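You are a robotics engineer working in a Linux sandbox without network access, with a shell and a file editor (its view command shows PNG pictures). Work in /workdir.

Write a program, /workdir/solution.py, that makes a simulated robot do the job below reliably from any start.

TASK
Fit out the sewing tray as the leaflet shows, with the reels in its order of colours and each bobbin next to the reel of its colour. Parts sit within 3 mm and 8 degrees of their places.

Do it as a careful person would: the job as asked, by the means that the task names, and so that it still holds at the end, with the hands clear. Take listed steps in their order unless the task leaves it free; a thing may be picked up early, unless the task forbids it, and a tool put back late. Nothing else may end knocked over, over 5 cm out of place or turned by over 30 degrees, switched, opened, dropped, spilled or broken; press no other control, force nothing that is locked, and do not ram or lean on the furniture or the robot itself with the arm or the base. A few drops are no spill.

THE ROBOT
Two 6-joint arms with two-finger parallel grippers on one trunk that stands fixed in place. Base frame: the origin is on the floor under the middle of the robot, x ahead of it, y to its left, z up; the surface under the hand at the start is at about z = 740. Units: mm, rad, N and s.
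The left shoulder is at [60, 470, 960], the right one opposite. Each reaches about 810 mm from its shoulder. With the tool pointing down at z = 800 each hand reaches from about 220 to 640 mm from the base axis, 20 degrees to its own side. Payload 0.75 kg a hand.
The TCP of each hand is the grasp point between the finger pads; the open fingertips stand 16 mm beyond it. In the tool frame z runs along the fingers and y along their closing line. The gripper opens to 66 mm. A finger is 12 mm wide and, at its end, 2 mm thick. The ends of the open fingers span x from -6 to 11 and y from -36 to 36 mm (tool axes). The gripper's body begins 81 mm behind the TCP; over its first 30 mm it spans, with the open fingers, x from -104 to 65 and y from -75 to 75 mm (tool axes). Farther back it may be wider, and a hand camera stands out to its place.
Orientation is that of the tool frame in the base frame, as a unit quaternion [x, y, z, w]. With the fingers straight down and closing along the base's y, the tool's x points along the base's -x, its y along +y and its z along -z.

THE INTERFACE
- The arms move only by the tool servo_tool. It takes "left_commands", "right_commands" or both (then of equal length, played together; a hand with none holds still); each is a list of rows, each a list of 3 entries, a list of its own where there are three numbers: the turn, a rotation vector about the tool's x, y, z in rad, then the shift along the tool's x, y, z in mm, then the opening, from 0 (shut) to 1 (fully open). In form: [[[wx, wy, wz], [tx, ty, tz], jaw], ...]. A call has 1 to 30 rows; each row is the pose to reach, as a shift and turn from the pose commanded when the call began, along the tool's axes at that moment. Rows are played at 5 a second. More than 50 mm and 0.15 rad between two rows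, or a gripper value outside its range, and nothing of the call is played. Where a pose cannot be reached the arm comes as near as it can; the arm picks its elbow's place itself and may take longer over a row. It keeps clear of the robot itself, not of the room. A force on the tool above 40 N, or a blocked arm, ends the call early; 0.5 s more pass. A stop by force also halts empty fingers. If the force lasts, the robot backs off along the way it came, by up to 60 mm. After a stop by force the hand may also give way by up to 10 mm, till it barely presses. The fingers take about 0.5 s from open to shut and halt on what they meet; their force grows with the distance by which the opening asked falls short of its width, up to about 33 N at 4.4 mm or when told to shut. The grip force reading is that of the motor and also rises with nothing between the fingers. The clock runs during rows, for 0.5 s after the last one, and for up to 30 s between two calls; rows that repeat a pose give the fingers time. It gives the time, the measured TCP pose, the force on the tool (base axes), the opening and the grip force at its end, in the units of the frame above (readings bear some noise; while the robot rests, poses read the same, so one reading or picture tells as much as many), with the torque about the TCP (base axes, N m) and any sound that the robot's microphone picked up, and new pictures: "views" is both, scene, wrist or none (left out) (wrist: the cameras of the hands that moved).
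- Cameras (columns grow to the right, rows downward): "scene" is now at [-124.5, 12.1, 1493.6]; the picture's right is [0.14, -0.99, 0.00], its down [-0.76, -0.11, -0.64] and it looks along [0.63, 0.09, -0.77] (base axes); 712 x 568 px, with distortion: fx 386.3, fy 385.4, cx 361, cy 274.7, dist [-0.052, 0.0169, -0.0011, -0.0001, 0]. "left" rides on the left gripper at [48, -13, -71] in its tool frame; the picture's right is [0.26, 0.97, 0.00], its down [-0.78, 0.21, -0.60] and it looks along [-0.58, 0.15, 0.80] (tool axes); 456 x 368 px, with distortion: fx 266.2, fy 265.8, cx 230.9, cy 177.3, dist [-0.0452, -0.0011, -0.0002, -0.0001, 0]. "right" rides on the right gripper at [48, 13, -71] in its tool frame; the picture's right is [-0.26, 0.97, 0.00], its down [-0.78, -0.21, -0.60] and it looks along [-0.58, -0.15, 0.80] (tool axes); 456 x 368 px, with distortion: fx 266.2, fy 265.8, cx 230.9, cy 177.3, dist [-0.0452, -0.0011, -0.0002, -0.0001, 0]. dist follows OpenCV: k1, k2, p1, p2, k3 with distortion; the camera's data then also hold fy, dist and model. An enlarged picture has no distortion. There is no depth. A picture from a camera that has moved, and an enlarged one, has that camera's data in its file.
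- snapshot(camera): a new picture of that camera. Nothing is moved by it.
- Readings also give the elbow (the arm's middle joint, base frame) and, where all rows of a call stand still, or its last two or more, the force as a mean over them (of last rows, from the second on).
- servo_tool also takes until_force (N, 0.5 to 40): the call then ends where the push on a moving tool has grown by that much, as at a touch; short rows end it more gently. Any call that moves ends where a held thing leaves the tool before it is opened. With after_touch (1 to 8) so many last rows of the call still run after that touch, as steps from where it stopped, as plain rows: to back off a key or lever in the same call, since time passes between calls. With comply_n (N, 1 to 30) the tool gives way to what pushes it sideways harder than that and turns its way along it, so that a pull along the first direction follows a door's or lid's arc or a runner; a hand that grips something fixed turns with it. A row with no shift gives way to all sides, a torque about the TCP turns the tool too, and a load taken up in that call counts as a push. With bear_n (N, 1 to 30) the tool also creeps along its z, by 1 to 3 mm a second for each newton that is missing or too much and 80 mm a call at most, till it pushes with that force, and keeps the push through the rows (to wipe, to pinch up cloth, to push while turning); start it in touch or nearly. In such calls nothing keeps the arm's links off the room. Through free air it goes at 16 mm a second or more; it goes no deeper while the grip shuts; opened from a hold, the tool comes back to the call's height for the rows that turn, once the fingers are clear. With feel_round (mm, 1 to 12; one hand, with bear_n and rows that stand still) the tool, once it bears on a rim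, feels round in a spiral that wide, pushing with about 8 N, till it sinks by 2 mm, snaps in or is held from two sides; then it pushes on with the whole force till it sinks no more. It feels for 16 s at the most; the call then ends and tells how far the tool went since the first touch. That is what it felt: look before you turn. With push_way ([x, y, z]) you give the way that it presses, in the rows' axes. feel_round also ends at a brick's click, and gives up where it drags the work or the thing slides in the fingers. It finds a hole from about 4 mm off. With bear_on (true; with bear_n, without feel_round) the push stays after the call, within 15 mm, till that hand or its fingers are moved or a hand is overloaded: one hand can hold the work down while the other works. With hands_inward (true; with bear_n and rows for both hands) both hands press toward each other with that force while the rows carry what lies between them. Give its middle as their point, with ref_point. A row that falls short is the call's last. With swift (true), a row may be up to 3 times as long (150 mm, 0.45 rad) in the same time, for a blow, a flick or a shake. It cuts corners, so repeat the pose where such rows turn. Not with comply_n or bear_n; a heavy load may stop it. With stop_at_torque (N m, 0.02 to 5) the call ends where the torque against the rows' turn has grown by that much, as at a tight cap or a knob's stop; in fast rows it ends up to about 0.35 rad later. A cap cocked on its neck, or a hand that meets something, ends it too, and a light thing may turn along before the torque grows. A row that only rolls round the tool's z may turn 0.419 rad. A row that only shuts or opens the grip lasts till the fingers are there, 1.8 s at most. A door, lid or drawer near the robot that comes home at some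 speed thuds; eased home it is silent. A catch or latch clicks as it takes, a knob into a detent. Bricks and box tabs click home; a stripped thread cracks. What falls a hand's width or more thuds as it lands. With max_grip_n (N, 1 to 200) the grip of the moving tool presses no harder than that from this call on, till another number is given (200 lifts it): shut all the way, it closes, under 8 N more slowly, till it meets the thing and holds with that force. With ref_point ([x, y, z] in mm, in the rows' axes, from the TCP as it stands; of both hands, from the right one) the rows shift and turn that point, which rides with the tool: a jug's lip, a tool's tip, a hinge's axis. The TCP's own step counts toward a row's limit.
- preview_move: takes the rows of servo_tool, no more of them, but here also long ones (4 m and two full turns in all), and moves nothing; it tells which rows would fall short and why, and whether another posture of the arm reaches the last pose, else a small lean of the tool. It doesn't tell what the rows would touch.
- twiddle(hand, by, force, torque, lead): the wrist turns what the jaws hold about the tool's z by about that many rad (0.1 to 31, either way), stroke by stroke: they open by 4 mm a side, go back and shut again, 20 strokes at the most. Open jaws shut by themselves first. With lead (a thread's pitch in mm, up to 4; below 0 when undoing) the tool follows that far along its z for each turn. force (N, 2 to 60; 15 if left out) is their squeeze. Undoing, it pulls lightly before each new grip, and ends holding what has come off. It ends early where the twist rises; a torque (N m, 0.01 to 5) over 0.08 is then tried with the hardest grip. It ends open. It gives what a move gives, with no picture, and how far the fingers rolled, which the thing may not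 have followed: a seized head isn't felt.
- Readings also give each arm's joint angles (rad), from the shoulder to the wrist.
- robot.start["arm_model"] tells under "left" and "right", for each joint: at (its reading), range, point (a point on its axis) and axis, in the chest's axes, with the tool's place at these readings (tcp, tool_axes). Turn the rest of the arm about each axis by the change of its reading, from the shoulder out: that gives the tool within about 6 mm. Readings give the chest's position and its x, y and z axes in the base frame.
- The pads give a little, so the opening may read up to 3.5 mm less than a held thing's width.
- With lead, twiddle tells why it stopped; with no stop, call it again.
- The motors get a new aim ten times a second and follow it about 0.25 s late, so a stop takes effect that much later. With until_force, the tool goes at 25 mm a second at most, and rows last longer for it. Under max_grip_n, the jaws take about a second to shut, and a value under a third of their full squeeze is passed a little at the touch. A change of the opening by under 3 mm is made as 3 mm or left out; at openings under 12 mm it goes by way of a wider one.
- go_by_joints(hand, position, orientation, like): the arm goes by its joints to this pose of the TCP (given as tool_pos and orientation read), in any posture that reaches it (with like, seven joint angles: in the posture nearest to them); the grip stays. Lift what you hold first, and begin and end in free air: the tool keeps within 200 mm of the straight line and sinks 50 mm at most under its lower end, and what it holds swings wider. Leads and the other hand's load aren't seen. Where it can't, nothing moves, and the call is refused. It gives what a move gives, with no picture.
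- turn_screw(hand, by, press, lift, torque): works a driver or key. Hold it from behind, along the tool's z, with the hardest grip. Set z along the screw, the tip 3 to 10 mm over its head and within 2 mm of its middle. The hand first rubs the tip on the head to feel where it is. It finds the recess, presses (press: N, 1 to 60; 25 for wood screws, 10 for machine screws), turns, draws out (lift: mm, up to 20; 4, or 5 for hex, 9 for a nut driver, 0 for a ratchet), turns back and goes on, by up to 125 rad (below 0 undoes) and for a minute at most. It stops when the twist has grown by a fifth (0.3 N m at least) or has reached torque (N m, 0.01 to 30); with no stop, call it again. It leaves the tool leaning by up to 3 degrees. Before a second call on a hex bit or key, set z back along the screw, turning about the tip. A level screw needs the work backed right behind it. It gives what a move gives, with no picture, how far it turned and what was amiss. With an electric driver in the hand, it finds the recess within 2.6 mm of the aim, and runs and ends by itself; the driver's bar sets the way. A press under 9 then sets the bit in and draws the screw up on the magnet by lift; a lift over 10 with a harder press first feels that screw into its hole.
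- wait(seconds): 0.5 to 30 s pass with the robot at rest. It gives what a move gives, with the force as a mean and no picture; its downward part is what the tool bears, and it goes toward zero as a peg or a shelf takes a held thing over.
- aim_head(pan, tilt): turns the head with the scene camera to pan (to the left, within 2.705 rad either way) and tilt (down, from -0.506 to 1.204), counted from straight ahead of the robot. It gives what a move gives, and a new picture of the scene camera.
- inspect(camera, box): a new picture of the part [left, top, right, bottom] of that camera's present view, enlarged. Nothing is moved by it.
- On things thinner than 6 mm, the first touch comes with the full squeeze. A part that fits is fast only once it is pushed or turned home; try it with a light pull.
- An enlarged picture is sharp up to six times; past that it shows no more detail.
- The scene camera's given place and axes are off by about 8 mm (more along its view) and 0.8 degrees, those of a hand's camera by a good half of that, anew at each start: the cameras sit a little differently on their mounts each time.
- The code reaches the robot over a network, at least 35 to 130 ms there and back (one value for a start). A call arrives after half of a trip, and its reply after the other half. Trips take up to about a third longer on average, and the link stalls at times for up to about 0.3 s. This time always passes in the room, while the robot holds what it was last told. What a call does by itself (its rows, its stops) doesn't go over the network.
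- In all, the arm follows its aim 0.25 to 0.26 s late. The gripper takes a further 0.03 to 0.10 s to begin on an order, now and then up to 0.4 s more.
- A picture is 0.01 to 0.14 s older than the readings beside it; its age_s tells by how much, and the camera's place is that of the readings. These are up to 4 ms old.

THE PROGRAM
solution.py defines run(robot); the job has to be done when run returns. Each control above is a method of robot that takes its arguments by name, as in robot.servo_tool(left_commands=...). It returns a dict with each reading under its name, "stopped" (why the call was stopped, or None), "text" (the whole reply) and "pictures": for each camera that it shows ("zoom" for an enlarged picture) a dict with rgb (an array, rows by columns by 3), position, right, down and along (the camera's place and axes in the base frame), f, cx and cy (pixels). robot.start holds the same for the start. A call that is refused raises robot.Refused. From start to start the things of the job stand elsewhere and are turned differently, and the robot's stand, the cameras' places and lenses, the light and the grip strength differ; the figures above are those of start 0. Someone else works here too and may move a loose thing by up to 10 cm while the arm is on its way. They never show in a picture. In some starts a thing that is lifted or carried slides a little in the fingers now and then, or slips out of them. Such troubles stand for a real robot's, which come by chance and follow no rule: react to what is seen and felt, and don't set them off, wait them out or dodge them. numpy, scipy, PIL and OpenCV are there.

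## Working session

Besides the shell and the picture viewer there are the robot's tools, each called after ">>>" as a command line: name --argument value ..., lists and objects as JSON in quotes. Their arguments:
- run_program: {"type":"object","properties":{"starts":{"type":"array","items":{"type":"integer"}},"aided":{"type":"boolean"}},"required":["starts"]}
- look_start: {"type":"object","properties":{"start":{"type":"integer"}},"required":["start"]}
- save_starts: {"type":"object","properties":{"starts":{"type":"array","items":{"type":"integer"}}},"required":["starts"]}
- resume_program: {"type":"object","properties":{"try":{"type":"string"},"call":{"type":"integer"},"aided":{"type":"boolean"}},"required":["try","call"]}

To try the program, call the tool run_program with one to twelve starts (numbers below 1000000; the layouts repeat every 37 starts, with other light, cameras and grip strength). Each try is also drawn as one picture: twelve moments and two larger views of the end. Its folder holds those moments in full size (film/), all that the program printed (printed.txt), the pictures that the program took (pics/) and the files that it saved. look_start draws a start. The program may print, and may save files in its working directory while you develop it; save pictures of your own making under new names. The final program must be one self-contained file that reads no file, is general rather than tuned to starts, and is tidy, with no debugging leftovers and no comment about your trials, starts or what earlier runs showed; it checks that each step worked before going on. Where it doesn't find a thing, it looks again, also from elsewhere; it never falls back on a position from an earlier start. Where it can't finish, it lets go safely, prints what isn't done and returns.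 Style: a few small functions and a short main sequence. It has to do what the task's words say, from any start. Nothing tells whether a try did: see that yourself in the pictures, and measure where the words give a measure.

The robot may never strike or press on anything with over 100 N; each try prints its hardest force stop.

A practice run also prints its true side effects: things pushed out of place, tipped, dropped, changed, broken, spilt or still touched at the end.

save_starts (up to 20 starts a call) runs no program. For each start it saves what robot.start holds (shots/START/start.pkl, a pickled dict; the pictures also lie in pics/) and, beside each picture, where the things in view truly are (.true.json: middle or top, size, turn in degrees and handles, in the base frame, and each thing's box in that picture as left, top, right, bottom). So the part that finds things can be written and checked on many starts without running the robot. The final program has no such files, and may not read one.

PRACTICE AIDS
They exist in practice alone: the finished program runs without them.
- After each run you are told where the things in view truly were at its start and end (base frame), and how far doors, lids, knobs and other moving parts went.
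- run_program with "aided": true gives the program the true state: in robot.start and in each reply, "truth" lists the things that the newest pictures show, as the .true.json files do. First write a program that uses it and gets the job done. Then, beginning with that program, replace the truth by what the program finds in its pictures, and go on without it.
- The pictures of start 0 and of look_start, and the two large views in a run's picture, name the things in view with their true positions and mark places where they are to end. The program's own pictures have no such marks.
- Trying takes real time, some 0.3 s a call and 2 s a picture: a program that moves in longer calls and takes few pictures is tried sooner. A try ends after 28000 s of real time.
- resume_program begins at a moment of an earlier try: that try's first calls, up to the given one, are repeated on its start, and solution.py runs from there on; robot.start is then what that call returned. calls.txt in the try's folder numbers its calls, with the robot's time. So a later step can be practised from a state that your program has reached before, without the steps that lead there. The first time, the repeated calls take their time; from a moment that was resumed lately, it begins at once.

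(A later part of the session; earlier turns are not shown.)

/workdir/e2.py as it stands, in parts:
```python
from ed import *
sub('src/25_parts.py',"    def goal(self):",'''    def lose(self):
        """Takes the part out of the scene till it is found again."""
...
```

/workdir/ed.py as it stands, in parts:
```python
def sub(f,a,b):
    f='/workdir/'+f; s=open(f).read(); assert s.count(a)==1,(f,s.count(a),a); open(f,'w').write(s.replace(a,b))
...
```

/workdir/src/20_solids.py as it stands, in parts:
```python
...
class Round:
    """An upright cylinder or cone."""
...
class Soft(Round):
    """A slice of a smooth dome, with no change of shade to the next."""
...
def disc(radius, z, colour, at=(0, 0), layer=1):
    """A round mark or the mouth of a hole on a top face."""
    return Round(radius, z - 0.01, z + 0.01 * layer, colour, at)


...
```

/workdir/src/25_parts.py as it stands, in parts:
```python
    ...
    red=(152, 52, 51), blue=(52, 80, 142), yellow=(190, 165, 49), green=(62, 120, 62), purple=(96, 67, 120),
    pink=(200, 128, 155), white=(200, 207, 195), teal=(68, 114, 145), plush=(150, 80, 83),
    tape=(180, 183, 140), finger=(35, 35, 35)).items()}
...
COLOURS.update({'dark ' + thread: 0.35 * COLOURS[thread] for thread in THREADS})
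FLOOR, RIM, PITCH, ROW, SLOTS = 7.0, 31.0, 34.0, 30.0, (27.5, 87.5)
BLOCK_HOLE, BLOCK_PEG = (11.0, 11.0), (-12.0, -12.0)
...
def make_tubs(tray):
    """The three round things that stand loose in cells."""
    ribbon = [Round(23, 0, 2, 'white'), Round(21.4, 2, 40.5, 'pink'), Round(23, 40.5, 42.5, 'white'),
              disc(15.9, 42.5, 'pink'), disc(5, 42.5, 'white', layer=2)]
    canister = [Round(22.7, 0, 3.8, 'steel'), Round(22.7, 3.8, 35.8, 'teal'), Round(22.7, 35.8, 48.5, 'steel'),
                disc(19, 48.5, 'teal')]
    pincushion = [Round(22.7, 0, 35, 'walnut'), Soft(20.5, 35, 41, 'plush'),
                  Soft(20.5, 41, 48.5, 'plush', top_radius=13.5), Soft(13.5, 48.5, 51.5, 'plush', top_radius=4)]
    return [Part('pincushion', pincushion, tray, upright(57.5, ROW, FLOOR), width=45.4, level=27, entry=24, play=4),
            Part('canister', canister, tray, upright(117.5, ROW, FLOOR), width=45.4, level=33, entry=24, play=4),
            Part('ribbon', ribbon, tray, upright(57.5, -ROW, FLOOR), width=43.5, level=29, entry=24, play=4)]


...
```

```bash
cd /workdir && cat src/80_handling.py src/90_main.py exp/trace.py; cat tr.sh lk.py sv.py tt.py core.py
```

```text
# ---------------------------------------------------------------- handling

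def travel(hand, table, q):
    if hand.adrift:
        hand.resync(hand.q)
    hand.follow(way_to(hand, table, q))
    hand.eagerness = 0.9


def reach(hand, table, tool, tolerance, tries=3):
    """Comes down on a pose of the tool, and again while it is missed by too much."""
    descent = descent_to(hand, table, tool)
    for _ in range(tries):
        height = max(hand.tool()[2, 3], hand.tool(descent[0])[2, 3]) - tool[2, 3]
        hand.swoop(hand.postures(raised(tool, height)), descent)
        if hand.miss(tool) < tolerance:
            break


def parked(side):
    return joints_for(side, pose((300, 560 * SIDE[side], 1050), (0, np.pi, 0)))


def park(hand, table):
    if norm(hand.q - parked(hand.side)) > 0.2:
        travel(hand, table, parked(hand.side))


def calibrate(hand, table):
    """Looks at the tray with the wrist turned three ways, to learn the arm's errors."""
    toward = (table.tray.centre() - shoulder(hand.side))[:2]
    spot = shoulder(hand.side)[:2] + unit(toward) * min(540, norm(toward) - 110)
    for roll, tilt, height in ((0, 0.0, 150), (1.1, 0.2, 140), (-2.6, 0.6, 135)):
        tool = (upright(*spot, TABLE + height, np.arctan2(toward[1], toward[0])) @ pose(turn=(0, np.pi - tilt, 0))
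                @ pose(turn=(0, 0, roll * SIDE[hand.side])))
        travel(hand, table, hand.joints(tool))
        hand.look(table)
    park(hand, table)


def sight(hand, table, part, support=0.0):
    """Makes sure that the hand's camera shows a part in its place, with at least this share of its edges."""
    seen = hand.look(table).get(part, 0)
    if seen < support or seen < 0.4 and presence(hand.view, part, table.bodies + hand.fingers) < -0.05:
        raise Trouble('it is not where it should be')


def pick(hand, table, part, grip):
    hand.opening, lift = best_opening(table, part, part.pose @ grip), lift_for(part, part.pose)
    travel(hand, table, vantage(hand, table, part.pose @ grip, lift))
    sight(hand, table, part, 0.3)
    above = part.corners()[:, 2].max() + 14 - apply(part.pose @ grip, PAD)[2]
    reach(hand, table, raised(part.pose @ grip, above), 3)
    sight(hand, table, part, 0.2)
    for _ in range(3):
        reach(hand, table, part.pose @ grip, 1.5, 2)
        sight(hand, table, part)
        if hand.miss(part.pose @ grip) < 1.8:
            break
    hand.set_jaws(0)
    if not max(part.width - 5, 2) < hand.width < part.width + 2.5:
        raise Trouble('the fingers did not close on it')
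    hand.look(table)
    hand.take(part, grip)
    hand.follow(hand.plumb(hand.tool(), 0, lift))
    hand.look_at_held(table)


class Landing:
    """Where the held part is to come down: on its seat, or on a spot of the table."""

    def __init__(self, hand, table, spot=None):
        self.hand, self.table, self.part, self.spot = hand, table, hand.held, spot
        at = self.part.goal() if spot is None else spot
        costs, tools = ratings(hand, self.part, at, hand.grip()[None], 2, table.others(self.part), slack=1.2)
        self.cost, self.twin = costs[0], inverse(at) @ tools[0] @ inverse(hand.grip())
        self.entry = self.part.entry if spot is None else 0

    def pose(self):
        return (self.part.goal() if self.spot is None else self.spot) @ self.twin

    def tool(self, height=0.0):
        return raised(self.pose(), height) @ self.hand.grip()

    def heights(self):
        """How far the two ends of the part's foot are over their places."""
        foot = np.array([(x, 0, 0) for x in (self.part.low[0], self.part.high[0])])
        return (apply(self.part.pose, foot) - apply(self.pose(), foot))[:, 2]

    def height(self):
        return self.heights().max()

    def look(self):
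        seen = self.hand.look(self.table)
        self.hand.look_at_held(self.table)
        return seen

    def engage(self):
        """Brings a close-fitting part into the mouth of its seat, sliding it round on the rim where it catches."""
        hand, depth = self.hand, self.entry - 6
        reach(hand, self.table, self.tool(self.entry + 3), 0.8)
        shift, height = np.zeros(3), self.entry - 1.5
        for radius in (0, 0.8, 1.5):
            tool = pose(shift) @ self.tool()
            circle = [pose((radius * np.cos(a), radius * np.sin(a), depth)) @ tool for a in np.arange(8) * np.pi / 4]
            hand.follow([*hand.plumb(tool, height, depth), *hand.postures(circle + [raised(tool, depth)])[:9 * bool(radius)]])
            self.look()
            if self.height() < self.entry - 3.5:
                hand.slacken()
                return True
            if np.ptp(self.heights()) > 4:
                break
            shift, height = shift + (self.pose() - self.part.pose)[:3, 3] * (1, 1, 0), depth
        return False

    def hover(self):
        """Brings a part with room around it just over its place."""
        for _ in range(3):
            reach(self.hand, self.table, self.tool(3), 1.0 if self.entry else 3)
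            self.look()
            if self.hand.miss(self.tool(self.height())) < (1.3 if self.entry else 4):
                break

    def lower(self, line):
        """Lowers the part along a pose of the tool; tells whether it has come down."""
        for press in (1.5, 3, 4):
            over = self.tool()[2, 3] - line[2, 3]
            self.hand.follow(self.hand.plumb(line, over + self.height(), over - press)[1:])
            self.look()
            if not 1.5 < self.height() < 7:
                break
            line = self.tool()
        return self.height() < 3.5

    def attempt(self):
        """One try at setting the part down from just above; where it fails, the part is drawn out again."""
        hand = self.hand
        if self.entry and self.part.play < 2:
            down = self.engage() and self.lower(hand.tool())
            hand.slacken()
        else:
            self.hover()
            down = self.lower(hand.tool(hand.asked))
        if not down:
            hand.follow(hand.plumb(hand.tool(), 0, max(self.entry + 8 - self.heights().min(), 5)))
            self.look()
        return down


def place(landing):
    hand, table, part = landing.hand, landing.table, landing.part
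    if np.isinf(landing.cost):
        raise Trouble('it cannot be set down as it is held')
    travel(hand, table, hand.postures(landing.tool(lift_for(part, landing.pose()))))
    seen = landing.look()
    if landing.entry and max(seen.get(body, 0) for body in table.group(table.tray)) < 0.35:
        raise Trouble('the tray is not where it should be')
    reach(hand, table, landing.tool(landing.entry + 14), 2.5)
    landing.look()
    if not any(landing.attempt() for _ in range(5)):
        raise Trouble('it does not go in')
    release(landing)


def release(landing):
    hand, table, part, at = landing.hand, landing.table, landing.part, landing.pose()
    opening, grip = best_opening(table, part, hand.tool()), hand.grip()
    if not landing.entry or part.play > 1:
        at = pose((part.pose - at)[:3, 3] * (1, 1, 0)) @ at
    hand.let_go().pose = at
    part.ride(part.base if landing.entry else None)
    hand.set_jaws(opening)
    hand.look(table)
    lift = lift_for(part, at)
    tool = pose((apply(part.pose @ grip, PAD) - apply(hand.tool(), PAD)) * (1, 1, 0)) @ hand.tool()
    hand.follow([*hand.plumb(tool, 2, lift), vantage(hand, table, tool, lift)])
    sight(hand, table, part)


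def carry(hands, table, part):
    leg = plan(hands, table, part)
    for hand in hands:
        hand.doubt(0.6)
        if hand is not leg.hand:
            park(hand, table)
    pick(leg.hand, table, part, leg.grip)
    place(Landing(leg.hand, table, leg.spot))


def withdraw(hand, table):
    """Takes the hand, with what it holds, out of wherever it is and parks it."""
    if not hand.held and hand.opening == 0:
        hand.set_jaws(min(max(hand.width + 8, 14), OPEN))
    lowest = hand.held.corners()[:, 2].min() if hand.held else apply(hand.tool(), PAD)[2]
    if lowest < TABLE + HOVER - 10:
        hand.follow(hand.plumb(hand.tool(), 0, TABLE + HOVER - lowest))
    park(hand, table)


def take_stock(robot, hands, table):
    """Clears the view and looks over the whole table."""
    for hand in hands:
        for _ in range(3):
            try:
                withdraw(hand, table)
                break
            except Trouble as trouble:
                print(f'{hand.side} hand: {trouble}')
        hand.doubt(2)
    table.update(panorama(robot))


def unload(hand, table, seat):
    """Sets down what a hand still holds: on its seat if that is to be tried, or else on the table."""
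    hand.look_at_held(table)
    landings = [Landing(hand, table)] if seat else []
    if not landings or np.isinf(landings[0].cost):
        landings = [Landing(hand, table, spot) for spot in free_spots(table, hand.held)]
    place(min(landings, key=lambda landing: landing.cost))
def fit_out(robot, hands, table):
    """Seats the parts in their order, till a look over the table finds none left that can be seated."""
    failures, checked = dict.fromkeys(table.parts, 0), False
    while True:
        holder = next((hand for hand in hands if hand.held), None)
        due = [part for part in table.parts if part.due() and failures[part] < 4]
        part = holder.held if holder else due[0] if due else None
        if part and failures[part] < 7:
            try:
                checked = False
                if holder:
                    unload(holder, table, seat=failures[part] % 2)
                else:
                    carry(hands, table, part)
                continue
            except Trouble as trouble:
                failures[part] += 1
                print(f'{part.name}: {trouble}')
        elif checked:
            return
        take_stock(robot, hands, table)
        checked = True


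def run(robot):
    hands = [Hand(robot, side) for side in SIDE]
    for hand in hands:
        hand.resync(parked(hand.side))
    table = Table(panorama(robot))
    for hand in hands:
        calibrate(hand, table)
    fit_out(robot, hands, table)
    print('Not done:', ', '.join(part.name for part in table.parts if not part.seated()) or 'nothing')
import pickle, time, os, traceback
np.set_printoptions(precision=2, suppress=True, linewidth=220)
class TR:
    n=0; calls=0; t0=time.time(); out=open('trace.txt','w'); table=None; hands=[]; stop=None; truth=None; merits=[]
def tr(*a):
    print('[%d %ds]'%(TR.calls,time.time()-TR.t0),*a,file=TR.out,flush=True)
def fmt(t): return ' '.join('%.1f'%x for x in t[:3])+' | '+' '.join('%.0f'%(1000*x) for x in t[3:])
def _state(hand,table):
    pic=dict(hand.picture); pic['rgb']=cv2.imencode('.png',pic['rgb'])[1]
    return dict(side=hand.side,pic=pic,view=hand.view.pose,mount=hand.mount,q=hand.q,aim=hand.aim,width=hand.width,errors=hand.errors.copy(),spread=hand.spread.copy(),
                poses=[b.pose for b in table.bodies],names=[b.name for b in table.bodies],held=hand.held and table.bodies.index(hand.held),taken=getattr(hand,'taken',None),
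                carriers=[table.bodies.index(b.carrier) if isinstance(b.carrier,Body) else None for b in table.bodies],truth=TR.truth)
def _wrap(owner,name):
    def deco(g):
        f=getattr(owner,name) if not isinstance(owner,dict) else owner[name]
        h=lambda *a,**k:g(f,*a,**k)
        owner.__setitem__(name,h) if isinstance(owner,dict) else setattr(owner,name,h)
    return deco
@_wrap(Hand,'look')
def _(f,self,table,*a,**k):
    self.expose(table); TR.n+=1; before=self.tool(); s0=_state(self,table); r=f(self,table,*a,**k); s1=_state(self,table); del s1['pic']
    pickle.dump((s0,s1),open('look%03d.pkl'%TR.n,'wb'))
    tr('  look',TR.n,self.side[0],'corr',fmt(twist(inverse(before)@self.tool())),' '.join('%s:%.2f'%(b.name[:3]+b.name.split()[-1][0],s) for b,s in r.items())); return r
@_wrap(Hand,'look_at_held')
def _(f,self,table,*a,**k):
    r=f(self,table,*a,**k); pad=self.tool()@pose(PAD)
    tr('  held %.2f'%r,fmt(twist(inverse(pad)@self.held.pose@inverse(self.view.pose@self.taken)@pad))); return r
@_wrap(globals(),'reach')
def _(f,hand,table,target,*a,**k):
    c=TR.calls; f(hand,table,target,*a,**k); tr('  reach',TR.calls-c,'miss %.1f'%hand.miss(target),fmt(np.r_[apply(hand.tool(),PAD)-apply(target,PAD),twist(inverse(target)@hand.tool())[3:]]),'run-in',TR.runin,'w',hand.width)
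@_wrap(globals(),'descent_to')
def _(f,hand,table,tool):
    d=f(hand,table,tool); TR.runin=round(hand.tool(d[0])[2,3]-tool[2,3]); return d
@_wrap(Landing,'look')
def _(f,self):
    r=f(self); h=self.hand; tr('    LAND',self.part.name,'h %.1f'%self.height(),'err',fmt(twist(inverse(self.pose())@self.part.pose)),'F',np.round(h.reply[h.side+'_wrist_force'],1),'w',h.width); return r
@_wrap(globals(),'release')
def _(f,l):
    try: f(l)
    finally: tr('    RELEASED',l.part.name,fmt(twist(inverse(l.pose())@l.part.pose)),l.part.seated())
@_wrap(Finder,'merit')
def _(f,self,body,*a):
    m=f(self,body,*a); TR.merits.append('%s:%.2f'%(body.name[:3]+body.name.split()[-1][0],m)); return m
@_wrap(globals(),'presence')
def _(f,view,body,scene):
    m=f(view,body,scene); TR.merits.append('%s:p%.2f'%(body.name[:3]+body.name.split()[-1][0],m))
    if view.f<400: tr('  presence %.2f'%m,body.name)
    return m
@_wrap(Table,'update')
def _(f,self,view,*a,**k):
    TR.merits=[]; before=[b.pose for b in self.bodies]; pickle.dump(_bodies(self),open('before%03d.pkl'%TR.n,'wb')); f(self,view,*a,**k); tr('UPDATE',' '.join(TR.merits))
    for b,at in zip(self.bodies,before):
        if norm(b.pose-at)>1.5 and not b.carrier: tr('   moved',b.name,fmt(twist(at)),'->',fmt(twist(b.pose)),'LOST' if b.lost else '')
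def _bodies(table):
    return dict(poses=[b.pose for b in table.bodies],names=[b.name for b in table.bodies],carriers=[table.bodies.index(b.carrier) if isinstance(b.carrier,Body) else None for b in table.bodies],lost=[b.lost for b in table.bodies],camera=table.camera)
@_wrap(globals(),'plan')
def _(f,hands,table,part,*a,**k):
    if TR.stop and TR.stop(part): raise SystemExit
    L=f(hands,table,part,*a,**k); tr('PLAN',part.name,L.hand.side,'tilt %.0f'%np.degrees(np.arcsin(-L.grip[2,0])),'cost %.1f'%L.cost,'grip',apply(L.grip,PAD),'from',part.pose[:3,3],'' if L.spot is None else 'VIA %s'%L.spot[:2,3]); return L
@_wrap(Trouble,'__init__')
def _(f,self,*a):
    f(self,*a); tr('TROUBLE',*a)
class Spy:
    def __init__(s,robot): s.r=robot; s.start=robot.start; s.Refused=robot.Refused; s.log=[]
    def __getattr__(s,name):
        def call(**k):
            TR.calls+=1; r=getattr(s.r,name)(**k)
            s.log.append((name,k,{a:b for a,b in r.items() if a not in('pictures',)}))
            if 'truth' in r: TR.truth=r['truth']
            if r.get('stopped'): tr('STOPPED',name,r['stopped'],'|',r['text'][:300].replace('\n',' '))
            if 'sound' in r: tr('SOUND',r['sound'])
            return r
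        return call
@_wrap(globals(),'panorama')
def _(f,*a,**k):
    v=f(*a,**k); TR.n+=1; cv2.imwrite('survey%03d.jpg'%TR.n,v.rgb[...,::-1].clip(0,255).astype(np.uint8),[cv2.IMWRITE_JPEG_QUALITY,96]); pickle.dump((v.f,v.middle,v.pose),open('survey%03d.pkl'%TR.n,'wb')); tr('survey',TR.n); return v
_run=run
def run(robot):
    spy=Spy(robot)
    try: _run(spy)
    except SystemExit: pass
    except Exception: tr(traceback.format_exc()); print(traceback.format_exc()[-300:])
    pickle.dump(spy.log,open('calls.pkl','wb')); tr('END')
#!/bin/bash
# tr.sh RUN from to : trace lines between call numbers (compact)
awk -v a=$2 -v b=$3 '{n=substr($1,2)+0; if (substr($1,1,1)=="[" && n>=a && n<=b) {$2=""; print}}' /workdir/runs/$1/trace.txt | sed 's/ F \[.*\]//; s/0\.\([0-9][0-9]\)/.\1/g' | cut -c1-${4:-130}
"""lk.py RUN n1 n2 ... : overlays of saved looks (n = after, -n = before, rn = raw)"""
from core import *
import sys
def restore(run,n,after=True):
    s0,s1=pickle.load(open(f'/workdir/runs/{run}/look{n:03d}.pkl','rb')); s=s1 if after else s0
    pic=dict(s0['pic']); pic['rgb']=cv2.imdecode(pic['rgb'],1)
    T=Table.__new__(Table); T.tray,T.rack,T.leaflet=Body('tray',tray_solids()),Body('rack',rack_solids()),Body('leaflet',leaflet_solids()); T.tape=Body('tape',[box((-10,10),(-500,500),(0,0.05),'tape')])
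    T.parts=make_dividers(T.tray)+[make_reel(t,T.tray,i) for i,t in enumerate(THREADS)]+[make_rail(T.tray)]+[make_bobbin(t,T.tray,i) for i,t in enumerate(THREADS)]+make_tubs(T.tray)+make_stand(T.tray)
    T.bodies=[T.tray,T.rack,T.leaflet,T.tape]+T.parts; pool=list(T.bodies); B=[]
    for name,at in zip(s['names'],s['poses']):
        b=next(b for b in pool if b.name==name); pool.remove(b); b.pose=at; B.append(b)
    for b,c in zip(B,s['carriers']):
        if c is not None: b.ride(B[c])
    h=Hand.__new__(Hand); h.side,h.q,h.width,h.errors,h.spread,h.mount,h.picture,h.taken=s['side'],s['q'],s['width'],s['errors'].copy(),s['spread'].copy(),s['mount'],pic,s['taken']
    h.view=View(pic,s['view']); h.fingers=[Body('finger',finger_solids(k),np.eye(4)) for k in(-1,1)]; h.show_fingers(); h.held=None
    if s['held']: h.held=B[s['held']]; h.held.ride(h.view)
    return h,T
if __name__=='__main__':
    ims=[]
    for a in sys.argv[2:]:
        h,T=restore(sys.argv[1],abs(int(a.strip('r'))),a[0]!='-'); sc=h.expose(T)
        im=overlay(h.view,[b for b in sc if b not in(T.tape,T.leaflet)],sc,2) if a[0]!='r' else cv2.resize((h.view.rgb/h.view.gain.mean()*1.15).clip(0,255).astype(np.uint8),None,fx=2,fy=2,interpolation=cv2.INTER_CUBIC)
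        cv2.putText(im,a,(5,25),0,0.9,(255,255,0),2); ims.append(im)
    n=len(ims); sheet(ims,2 if n<=4 else 3,size=(800,650) if n<=2 else (700,565) if n<=4 else (600,485))
"""restore a saved survey: (view, table before update)"""
from core import *
def table_from(s):
    T=Table.__new__(Table); T.tray,T.rack,T.leaflet=Body('tray',tray_solids()),Body('rack',rack_solids()),Body('leaflet',leaflet_solids()); T.tape=Body('tape',[box((-10,10),(-500,500),(0,0.05),'tape')])
    T.parts=make_dividers(T.tray)+[make_reel(t,T.tray,i) for i,t in enumerate(THREADS)]+[make_rail(T.tray)]+[make_bobbin(t,T.tray,i) for i,t in enumerate(THREADS)]+make_tubs(T.tray)+make_stand(T.tray)
    T.bodies=[T.tray,T.rack,T.leaflet,T.tape]+T.parts; pool=list(T.bodies); B=[]
    for name,at,lost in zip(s['names'],s['poses'],s['lost']):
        b=next(b for b in pool if b.name==name); pool.remove(b); b.pose=at; b.lost=lost; B.append(b)
    for b,c in zip(B,s['carriers']):
        if c is not None: b.ride(B[c])
    T.camera=s['camera']; return T
def survey_view(run,n):
    f,middle,at=pickle.load(open(f'/workdir/runs/{run}/survey{n:03d}.pkl','rb'))
    rgb=cv2.imread(f'/workdir/runs/{run}/survey{n:03d}.jpg')[...,::-1]
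    return View(dict(rgb=rgb,f=f,cx=middle[0]+.5,cy=middle[1]+.5),at)
def survey_of(run,n):
    return survey_view(run,n),table_from(pickle.load(open(f'/workdir/runs/{run}/before{n:03d}.pkl','rb')))
"""tt.py RUN name from to : true pose of a thing relative to the tray at each look"""
from core import *
import sys
run,name,a,b=sys.argv[1],sys.argv[2],int(sys.argv[3]),int(sys.argv[4])
for n in range(a,b+1):
    try: s0,s1=pickle.load(open(f'runs/{run}/look{n:03d}.pkl','rb'))
    except FileNotFoundError: continue
    tr=[t for t in s0['truth'] if t['name']=='sewing tray']
    if not tr: print(n,'no tray'); continue
    T=upright(*tr[0]['centre'][:2],740,np.radians(tr[0]['yaw']))
    o=[(apply(inverse(T),t['centre']).round(1),round(t['yaw']-tr[0]['yaw'],1),t.get('tilt')) for t in s0['truth'] if name in t['name']]
    o=[x for x in o if abs(x[0][1])<75]
    print(n,tr[0]['centre'],tr[0]['yaw'],*o)
import glob as _g
for _f in sorted(_g.glob('/workdir/src/[0-8]*.py')): exec(compile(open(_f).read(),_f,'exec'))
from dev import *
import pickle,time
np.set_printoptions(precision=2,suppress=True,linewidth=200)
def overlay(view,bodies,scene,k=2,crop=None,edges=None):
    im=cv2.resize((view.rgb/view.gain.mean()*1.15).clip(0,255).astype(np.uint8),None,fx=k,fy=k,interpolation=cv2.INTER_CUBIC)
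    e=visible_edges(view,bodies,scene,4); w,px,n=e.placed(view,bodies)
    if len(px):
        off,cl=edge_offsets(view,e,px,n,2.5)
        for p,o,c in zip(px,off,cl):
            cv2.circle(im,tuple(((p*k+(k-1)/2)*16).round().astype(int)),14,(0,255,0) if c>0.5 and abs(o)<1 else (255,0,255),-1,cv2.LINE_AA,4)
    if crop=='auto' and len(px):
        a=(px.min(0)*k-25).clip(0).astype(int); b=(px.max(0)*k+25).astype(int); im=im[a[1]:b[1],a[0]:b[0]]
    return im
def sheet(ims,cols,path='v/a.png',size=None):
    if size:
        ims=[cv2.resize(i,None,fx=min(size[0]/i.shape[1],size[1]/i.shape[0]),fy=min(size[0]/i.shape[1],size[1]/i.shape[0]),interpolation=cv2.INTER_AREA) for i in ims]
    h=max(i.shape[0] for i in ims); w=max(i.shape[1] for i in ims); rows=-(-len(ims)//cols)
    W=np.zeros((rows*h,cols*w,3),np.uint8)
    for n,i in enumerate(ims): W[n//cols*h:n//cols*h+i.shape[0],n%cols*w:n%cols*w+i.shape[1]]=i
    Image.fromarray(W).save('/workdir/'+path)
def shift_camera(view,shift):
    view.pose=stepped(view.pose,np.r_[0,0,0,shift[1]/view.f,-shift[0]/view.f,0])
```

```bash
cd /workdir && cp -r src old/src_c5
python3 - <<'E'
from ed import *
sub('src/25_parts.py',"plush=(150, 80, 83)","plush=(160, 95, 97)")
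sub('src/25_parts.py',"FLOOR, RIM, PITCH, ROW, SLOTS = 7.0,","FLOOR, RIM, PITCH, ROW, SLOTS = 7.4,")
sub('src/25_parts.py',"""    pincushion = [Round(22.7, 0, 35, 'walnut'), Soft(20.5, 35, 41, 'plush'),
                  Soft(20.5, 41, 48.5, 'plush', top_radius=13.5), Soft(13.5, 48.5, 51.5, 'plush', top_radius=4)]
""","""    pins = [disc(1.55, 50.7, 'paper', (10 * np.cos(a), 10 * np.sin(a))) for a in np.arange(6) * np.pi / 3]
    pincushion = [Round(23, 0, 35, 'walnut'), Soft(20.5, 35, 42, 'plush', top_radius=21),
                  Soft(21, 42, 48, 'plush', top_radius=15.5), Soft(15.5, 48, 50.5, 'plush', top_radius=11)] + pins
""")
E
cat ed.py; ls runs | tail -12; ls exp; for s in 0 8; do grep -n -i "ribbon" runs/017_start$s/trace.txt | cut -c1-200 | head -40; done
```

```text
def sub(f,a,b):
    f='/workdir/'+f; s=open(f).read(); assert s.count(a)==1,(f,s.count(a),a); open(f,'w').write(s.replace(a,b))
def cutoff(f,a,b=None,new=''):
    f='/workdir/'+f; s=open(f).read(); i=s.index(a); j=s.index(b,i) if b else len(s); open(f,'w').write(s[:i]+new+s[j:])
016_start5
016_start6
016_start7
016_start8
017_start0
017_start11
017_start2
017_start4
017_start5
017_start6
017_start7
017_start8
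e1.py
e2.py
e3.py
e4.py
e5.py
rig.py
trace.py
746:[755 1282s] PLAN ribbon right tilt 45 cost 2.4 grip [-0.    0.   36.57] from [ 720.5  -145.89  740.  ] 
756:[768 1303s]     LAND ribbon h 73.1 err -3.4 -0.5 72.9 | -2 10 -2 F [1.9 2.6 0.9] w 40.6
760:[770 1307s]     LAND ribbon h 39.0 err -0.4 -0.5 38.7 | 5 13 -4 F [0.2 1.2 2.5] w 40.6
764:[774 1317s]     LAND ribbon h 4.1 err 0.0 1.6 4.1 | 7 -1 4 F [ 0.2 -0.7  1.2] w 40.6
768:[776 1322s]     LAND ribbon h 3.2 err -0.2 -0.5 3.1 | -2 -2 -3 F [-1.2 -3.2  2.2] w 40.6
771:[778 1325s]     LAND ribbon h 0.2 err -0.2 -0.2 0.2 | -3 -2 -2 F [-2.5 -4.9  2.6] w 40.6
774:[782 1332s]     RELEASED ribbon -1.6 1.9 0.0 | -0 -0 -0 False
775:[782 1332s] PLAN ribbon left tilt 10 cost 1.1 grip [-0.    0.   35.48] from [457.93  44.84 747.  ] 
785:[797 1357s]     LAND ribbon h 75.4 err 4.3 -0.2 75.0 | -3 -16 -1 F [-6.2  6.4 -1.3] w 40.8
789:[799 1360s]     LAND ribbon h 37.6 err -0.2 1.0 37.6 | 3 -0 -4 F [ 1.3 -1.9  1. ] w 40.8
793:[801 1365s]     LAND ribbon h 3.8 err -0.3 -0.4 3.7 | -4 3 2 F [ 1.  -1.5  1.6] w 40.8
796:[803 1368s]     LAND ribbon h -3.2 err 1.4 0.5 -3.5 | -10 -12 0 F [-5.1  4.5  1.9] w 40.8
799:[807 1375s]     RELEASED ribbon -3.6 2.6 0.0 | -0 0 -0 False
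903:[888 1521s] PLAN ribbon left tilt 10 cost 1.2 grip [-0.    0.   35.48] from [455.7   46.52 747.  ] 
913:[901 1546s]     LAND ribbon h 69.2 err -1.2 -0.0 69.1 | 12 -4 -5 F [ 7.4 -8.5 -0.3] w 40.8
917:[903 1550s]     LAND ribbon h 39.6 err -0.0 0.9 39.5 | 3 4 0 F [ 1.8 -1.9  1. ] w 40.8
921:[906 1557s]     LAND ribbon h 3.4 err 0.5 -0.2 3.3 | 2 -3 -1 F [ 0.5 -1.5  1.9] w 40.8
924:[908 1559s]     LAND ribbon h -1.4 err -0.2 0.0 -1.4 | -1 3 -0 F [ 1.1 -1.7  2. ] w 40.8
927:[912 1565s]     RELEASED ribbon 2.4 4.4 0.0 | 0 0 -0 False
928:[912 1565s] PLAN ribbon left tilt 10 cost 1.2 grip [-0.   -0.   35.48] from [455.24  45.92 747.  ] 
938:[924 1588s]     LAND ribbon h 67.1 err -4.8 1.4 66.6 | 15 24 -5 F [ 6.7 -7.3 -1.2] w 40.8
942:[926 1592s]     LAND ribbon h 38.6 err -0.4 0.3 38.6 | 3 -1 2 F [ 1.1 -2.   1.6] w 40.8
946:[930 1601s]     LAND ribbon h 4.6 err -0.6 1.3 4.6 | 2 1 2 F [-0.4  0.1  2. ] w 40.8
950:[933 1607s]     LAND ribbon h 3.1 err -0.6 0.6 3.1 | -1 2 -0 F [-0.6 -0.7  1.7] w 40.8
953:[935 1609s]     LAND ribbon h -0.9 err -0.6 0.4 -1.0 | -1 3 -1 F [ 1.  -0.8  1.3] w 40.8
956:[939 1615s]     RELEASED ribbon 3.4 -1.6 0.0 | 0 -0 -0 False
957:[939 1615s] PLAN ribbon left tilt 10 cost 1.2 grip [-0.   -0.   35.48] from [456.13  44.91 747.  ] 
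967:[951 1638s]     LAND ribbon h 70.3 err 0.1 -0.3 70.2 | -9 3 0 F [ 7.7 -8.3 -0.2] w 40.6
971:[953 1642s]     LAND ribbon h 39.3 err -0.3 -0.2 39.2 | -1 -5 4 F [ 1.8 -1.8  1.3] w 40.6
975:[956 1649s]     LAND ribbon h 3.4 err 0.0 -0.3 3.3 | -1 2 -5 F [ 0.6 -1.2  2.2] w 40.6
978:[958 1651s]     LAND ribbon h -1.7 err -0.3 -0.4 -1.8 | -2 3 -3 F [ 1.1 -0.6  0. ] w 40.6
981:[962 1657s]     RELEASED ribbon -2.5 -4.9 0.0 | 0 -0 -0 False
982:[962 1658s] PLAN ribbon left tilt 10 cost 1.2 grip [ 0.    0.   35.48] from [454.8   46.08 747.  ] 
992:[974 1679s]     LAND ribbon h 68.2 err 3.4 -1.7 67.6 | -9 -25 2 F [ 5.9 -7.4 -1. ] w 40.6
996:[976 1682s]     LAND ribbon h 37.6 err -0.2 -0.5 37.6 | -3 -1 5 F [ 1.8 -2.   3.1] w 40.6
1000:[979 1689s]     LAND ribbon h 3.8 err 0.2 0.0 3.7 | -6 -4 4 F [ 0.9 -2.1  1.1] w 40.6
1003:[981 1692s]     LAND ribbon h -3.3 err 0.8 0.6 -3.7 | -15 -17 -1 F [-1.4  1.7  3.8] w 40.6
1006:[985 1699s]     RELEASED ribbon -4.5 3.3 0.0 | -0 0 -0 False
1007:[985 1699s] PLAN ribbon left tilt 10 cost 1.2 grip [-0.    0.   35.48] from [455.38  46.78 747.  ] 
1017:[997 1722s]     LAND ribbon h 67.2 err -1.2 -3.7 66.9 | -25 14 2 F [ 7.5 -7.  -0.1] w 40.6
916:[904 1680s] PLAN ribbon right tilt -10 cost 0.7 grip [-0.   -0.   35.48] from [ 399.52 -479.42  740.  ] 
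926:[919 1702s]     LAND ribbon h 73.6 err -1.5 -1.8 73.6 | -8 2 1 F [-5.1 -4.1 -0.7] w 40.6
930:[921 1706s]     LAND ribbon h 34.9 err 0.3 1.7 34.9 | 6 0 -0 F [0.9 0.2 1.9] w 40.6
934:[925 1716s]     LAND ribbon h 0.8 err 5.5 -0.2 -1.1 | 0 -83 1 F [1.3 0.1 2. ] w 40.6
938:[927 1721s]     LAND ribbon h 1.4 err 0.5 -0.1 1.2 | 3 -8 1 F [-1.2 -0.7  1. ] w 40.6
941:[929 1723s]     LAND ribbon h -1.3 err 0.3 -0.7 -1.5 | 1 -7 2 F [1.  0.4 1. ] w 40.6
944:[933 1729s]     RELEASED ribbon -3.9 0.4 0.0 | -0 -0 -0 False
945:[933 1729s] PLAN ribbon right tilt -10 cost 1.0 grip [-0.    0.   35.48] from [ 525.14 -175.31  747.  ] 
955:[945 1747s]     LAND ribbon h 72.1 err -0.0 1.5 72.0 | 4 -6 1 F [ 5.8  4.4 -1.3] w 40.6
959:[947 1751s]     LAND ribbon h 37.0 err -1.1 1.8 37.0 | 7 -2 -2 F [1.9 1.6 1.8] w 40.6
963:[950 1758s]     LAND ribbon h 0.6 err 4.8 0.3 -1.1 | 0 -73 0 F [ 0.5 -0.7  0.3] w 40.6
967:[952 1763s]     LAND ribbon h 4.1 err 0.4 -0.4 4.0 | -2 -6 3 F [0.7 1.  1.6] w 40.6
970:[954 1765s]     LAND ribbon h -2.0 err 0.6 0.9 -2.1 | 0 -5 1 F [-0.6  0.3  0.6] w 40.6
973:[958 1770s]     RELEASED ribbon -3.5 1.4 0.0 | -0 -0 -0 False
974:[958 1771s] PLAN ribbon right tilt -10 cost 1.0 grip [-0.    0.   35.48] from [ 524.19 -175.91  747.  ] 
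984:[971 1790s]     LAND ribbon h 77.6 err -0.8 -4.3 77.5 | -15 2 4 F [-1.  -1.8 -1.9] w 40.6
988:[973 1794s]     LAND ribbon h 37.4 err 1.2 0.6 37.4 | 5 2 1 F [1.  0.5 1.8] w 40.6
992:[977 1803s]     LAND ribbon h 2.0 err 5.4 -1.2 -0.3 | 3 -99 -0 F [1.3 0.7 2.5] w 40.6
996:[979 1808s]     LAND ribbon h 3.1 err 0.7 0.5 3.0 | -0 -3 -3 F [1.1 0.2 0.7] w 40.6
999:[981 1811s]     LAND ribbon h -2.6 err 1.5 1.7 -2.7 | 7 -2 -1 F [-1.7 -2.2  2.1] w 40.6
1002:[985 1818s]     RELEASED ribbon -3.0 2.5 0.0 | -0 -0 0 False
1003:[985 1818s] PLAN ribbon right tilt -10 cost 1.0 grip [-0.    0.   35.48] from [ 523.19 -176.48  747.  ] 
1013:[997 1835s]     LAND ribbon h 75.9 err -1.9 -3.2 75.8 | -11 1 5 F [-1.7 -1.  -2. ] w 40.6
1017:[999 1838s]     LAND ribbon h 37.5 err 0.2 0.3 37.4 | -2 -3 -0 F [ 1.2 -0.2  1.7] w 40.6
1021:[1001 1842s]     LAND ribbon h 1.0 err 3.6 0.5 -0.3 | 2 -59 4 F [0.4 0.4 0.2] w 40.6
1025:[1005 1852s]     LAND ribbon h 3.0 err 1.7 -0.3 2.3 | -1 -30 -0 F [1.7 1.  0.5] w 40.6
1029:[1007 1858s]     LAND ribbon h 3.1 err 0.0 0.1 3.0 | 2 -4 -1 F [0.1 1.4 1.1] w 40.6
1032:[1009 1860s]     LAND ribbon h -0.9 err 0.2 0.7 -1.0 | 2 -3 -3 F [1.4 0.5 1.7] w 40.6
1035:[1013 1867s]     RELEASED ribbon -4.1 1.8 0.0 | -0 -0 -0 False
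1036:[1013 1867s] PLAN ribbon right tilt -10 cost 1.0 grip [-0.    0.   35.48] from [ 524.45 -176.59  747.  ] 
1046:[1025 1886s]     LAND ribbon h 75.7 err -1.3 -3.3 75.7 | -14 1 8 F [ 1.7  0.  -2. ] w 40.6
1050:[1027 1890s]     LAND ribbon h 36.6 err -1.0 0.1 36.6 | -1 2 1 F [0.1 0.9 1. ] w 40.6
1054:[1030 1897s]     LAND ribbon h 2.4 err 6.1 -0.8 -0.0 | 2 -107 1 F [1.7 1.1 1.2] w 40.6
1058:[1032 1904s]     LAND ribbon h 2.0 err 0.5 -0.2 1.9 | -1 -4 -2 F [ 0.7 -0.3  1.8] w 40.6
1061:[1034 1907s]     LAND ribbon h -2.3 err 0.7 1.0 -2.4 | 5 -4 -1 F [-1.8 -1.7  3.5] w 40.6
1064:[1038 1914s]     RELEASED ribbon -4.1 1.2 0.0 | 0 -0 0 False
1065:[1038 1914s] PLAN ribbon right tilt -10 cost 1.0 grip [-0.    0.   35.48] from [ 524.78 -176.12  747.  ] 
1075:[1050 1933s]     LAND ribbon h 73.5 err -0.7 -1.1 73.4 | -3 -6 1 F [ 7.2  5.6 -0.4] w 40.6
1079:[1052 1937s]     LAND ribbon h 36.5 err -0.3 0.1 36.5 | 0 -1 1 F [1.5 0.9 2.3] w 40.6
1083:[1054 1941s]     LAND ribbon h 1.7 err 3.7 -0.4 0.1 | 1 -66 -1 F [ 0.9 -0.5  1.1] w 40.6
```

```bash
cd /workdir && export OMP_NUM_THREADS=1 && sed -n 916,945p runs/017_start8/trace.txt | cut -c1-190
```

```text
[904 1680s] PLAN ribbon right tilt -10 cost 0.7 grip [-0.   -0.   35.48] from [ 399.52 -479.42  740.  ] 
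[907 1685s]   look 343 r corr 0.0 -0.2 -0.1 | -0 -0 0 ribr:0.96 blob:1.00
[909 1687s]   reach 2 miss 0.7 -0.3 0.7 -0.0 | 3 -4 2 run-in 0 w 59.0
[910 1688s]   look 344 r corr 0.2 -0.0 0.1 | -0 -2 0 ribr:0.95
[911 1689s]   reach 1 miss 1.3 0.9 0.9 0.1 | -3 -1 -3 run-in 6 w 59.0
[912 1690s]   look 345 r corr 0.0 -0.1 -0.1 | -0 -2 -0 ribr:0.97
[914 1692s]   look 346 r corr 0.0 -0.1 -0.0 | -0 -0 -0 ribr:0.49
[916 1695s]   held 0.51 -0.2 -0.0 0.3 | 0 2 0
[919 1702s]   look 347 r corr 0.8 -0.4 0.2 | 1 -2 -1 trat:0.62 lond:0.92 shod:0.77 shod:0.97 yelr:0.99 grer:0.79 purr:0.81 rair:1.00 greb:0.56 pinp:0.13
[919 1702s]   held 0.52 -0.2 -0.1 0.3 | 0 2 0
[919 1702s]     LAND ribbon h 73.6 err -1.5 -1.8 73.6 | -8 2 1 F [-5.1 -4.1 -0.7] w 40.6
[920 1705s]   reach 1 miss 2.2 -1.1 -1.0 -2.8 | -5 1 -0 run-in 0 w 40.6
[921 1706s]   look 348 r corr -0.1 0.0 0.3 | -0 -2 -0 trat:0.53 lond:0.89 shod:0.73 shod:1.00 grer:0.72 purr:0.81 rair:1.00 greb:0.24 purb:0.47 pinp:0.11
[921 1706s]   held 0.54 -0.1 -0.1 0.2 | -1 3 -0
[921 1706s]     LAND ribbon h 34.9 err 0.3 1.7 34.9 | 6 0 -0 F [0.9 0.2 1.9] w 40.6
[924 1715s]   reach 3 miss 1.1 -0.9 0.6 -0.7 | 2 -0 -0 run-in 18 w 40.6
[925 1716s]   look 349 r corr 0.2 0.1 0.0 | -1 -1 0 trat:0.42 lond:0.90 shod:0.80 shod:0.99 grer:0.57 purr:0.71 rair:1.00 purb:0.54 pinp:0.12
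[925 1716s]   held 0.71 -0.0 0.0 0.0 | -0 0 0
[925 1716s]     LAND ribbon h 0.8 err 5.5 -0.2 -1.1 | 0 -83 1 F [1.3 0.1 2. ] w 40.6
[926 1720s]   reach 1 miss 0.9 -0.3 -0.1 -1.4 | -4 -2 -2 run-in 18 w 40.6
[927 1721s]   look 350 r corr 0.1 -0.3 0.2 | -0 -1 -1 trat:0.43 lond:0.77 shod:0.89 shod:0.94 grer:0.77 purr:0.67 rair:0.98 purb:0.49 pinp:0.17
[927 1721s]   held 0.74 -0.2 -0.2 0.2 | 2 -5 0
[927 1721s]     LAND ribbon h 1.4 err 0.5 -0.1 1.2 | 3 -8 1 F [-1.2 -0.7  1. ] w 40.6
[929 1723s]   look 351 r corr 0.1 0.2 -0.0 | -0 -1 0 trat:0.43 lond:0.76 shod:0.89 shod:0.91 grer:0.80 purr:0.65 rair:1.00 purb:0.46 pinp:0.16
[929 1723s]   held 0.72 -0.1 -0.1 0.1 | 1 -4 0
[929 1723s]     LAND ribbon h -1.3 err 0.3 -0.7 -1.5 | 1 -7 2 F [1.  0.4 1. ] w 40.6
[931 1726s]   look 352 r corr -0.0 -0.0 0.0 | 0 -0 0 trat:0.38 racr:0.93 lond:0.55 shod:0.85 shod:0.90 purr:0.65 rair:0.89 greb:0.56 purb:0.59 pinp:0.19 ribr:1.00
[933 1729s]   look 353 r corr 0.2 -0.1 -0.2 | 2 0 0 trat:0.51 racr:0.97 lond:0.61 shod:0.80 shod:0.64 grer:0.78 purr:0.85 rair:0.63 redb:0.66 blub:0.58 yelb:0.57 greb:0.78 purb:0.75 pinp:0.0
[933 1729s]     RELEASED ribbon -3.9 0.4 0.0 | -0 -0 -0 False
[933 1729s] PLAN ribbon right tilt -10 cost 1.0 grip [-0.    0.   35.48] from [ 525.14 -175.31  747.  ] 
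```

```bash
cd /workdir && export OMP_NUM_THREADS=1 && python3 lk.py 017_start8 345 346 349 351 352 353
```

```text
(no output)
```

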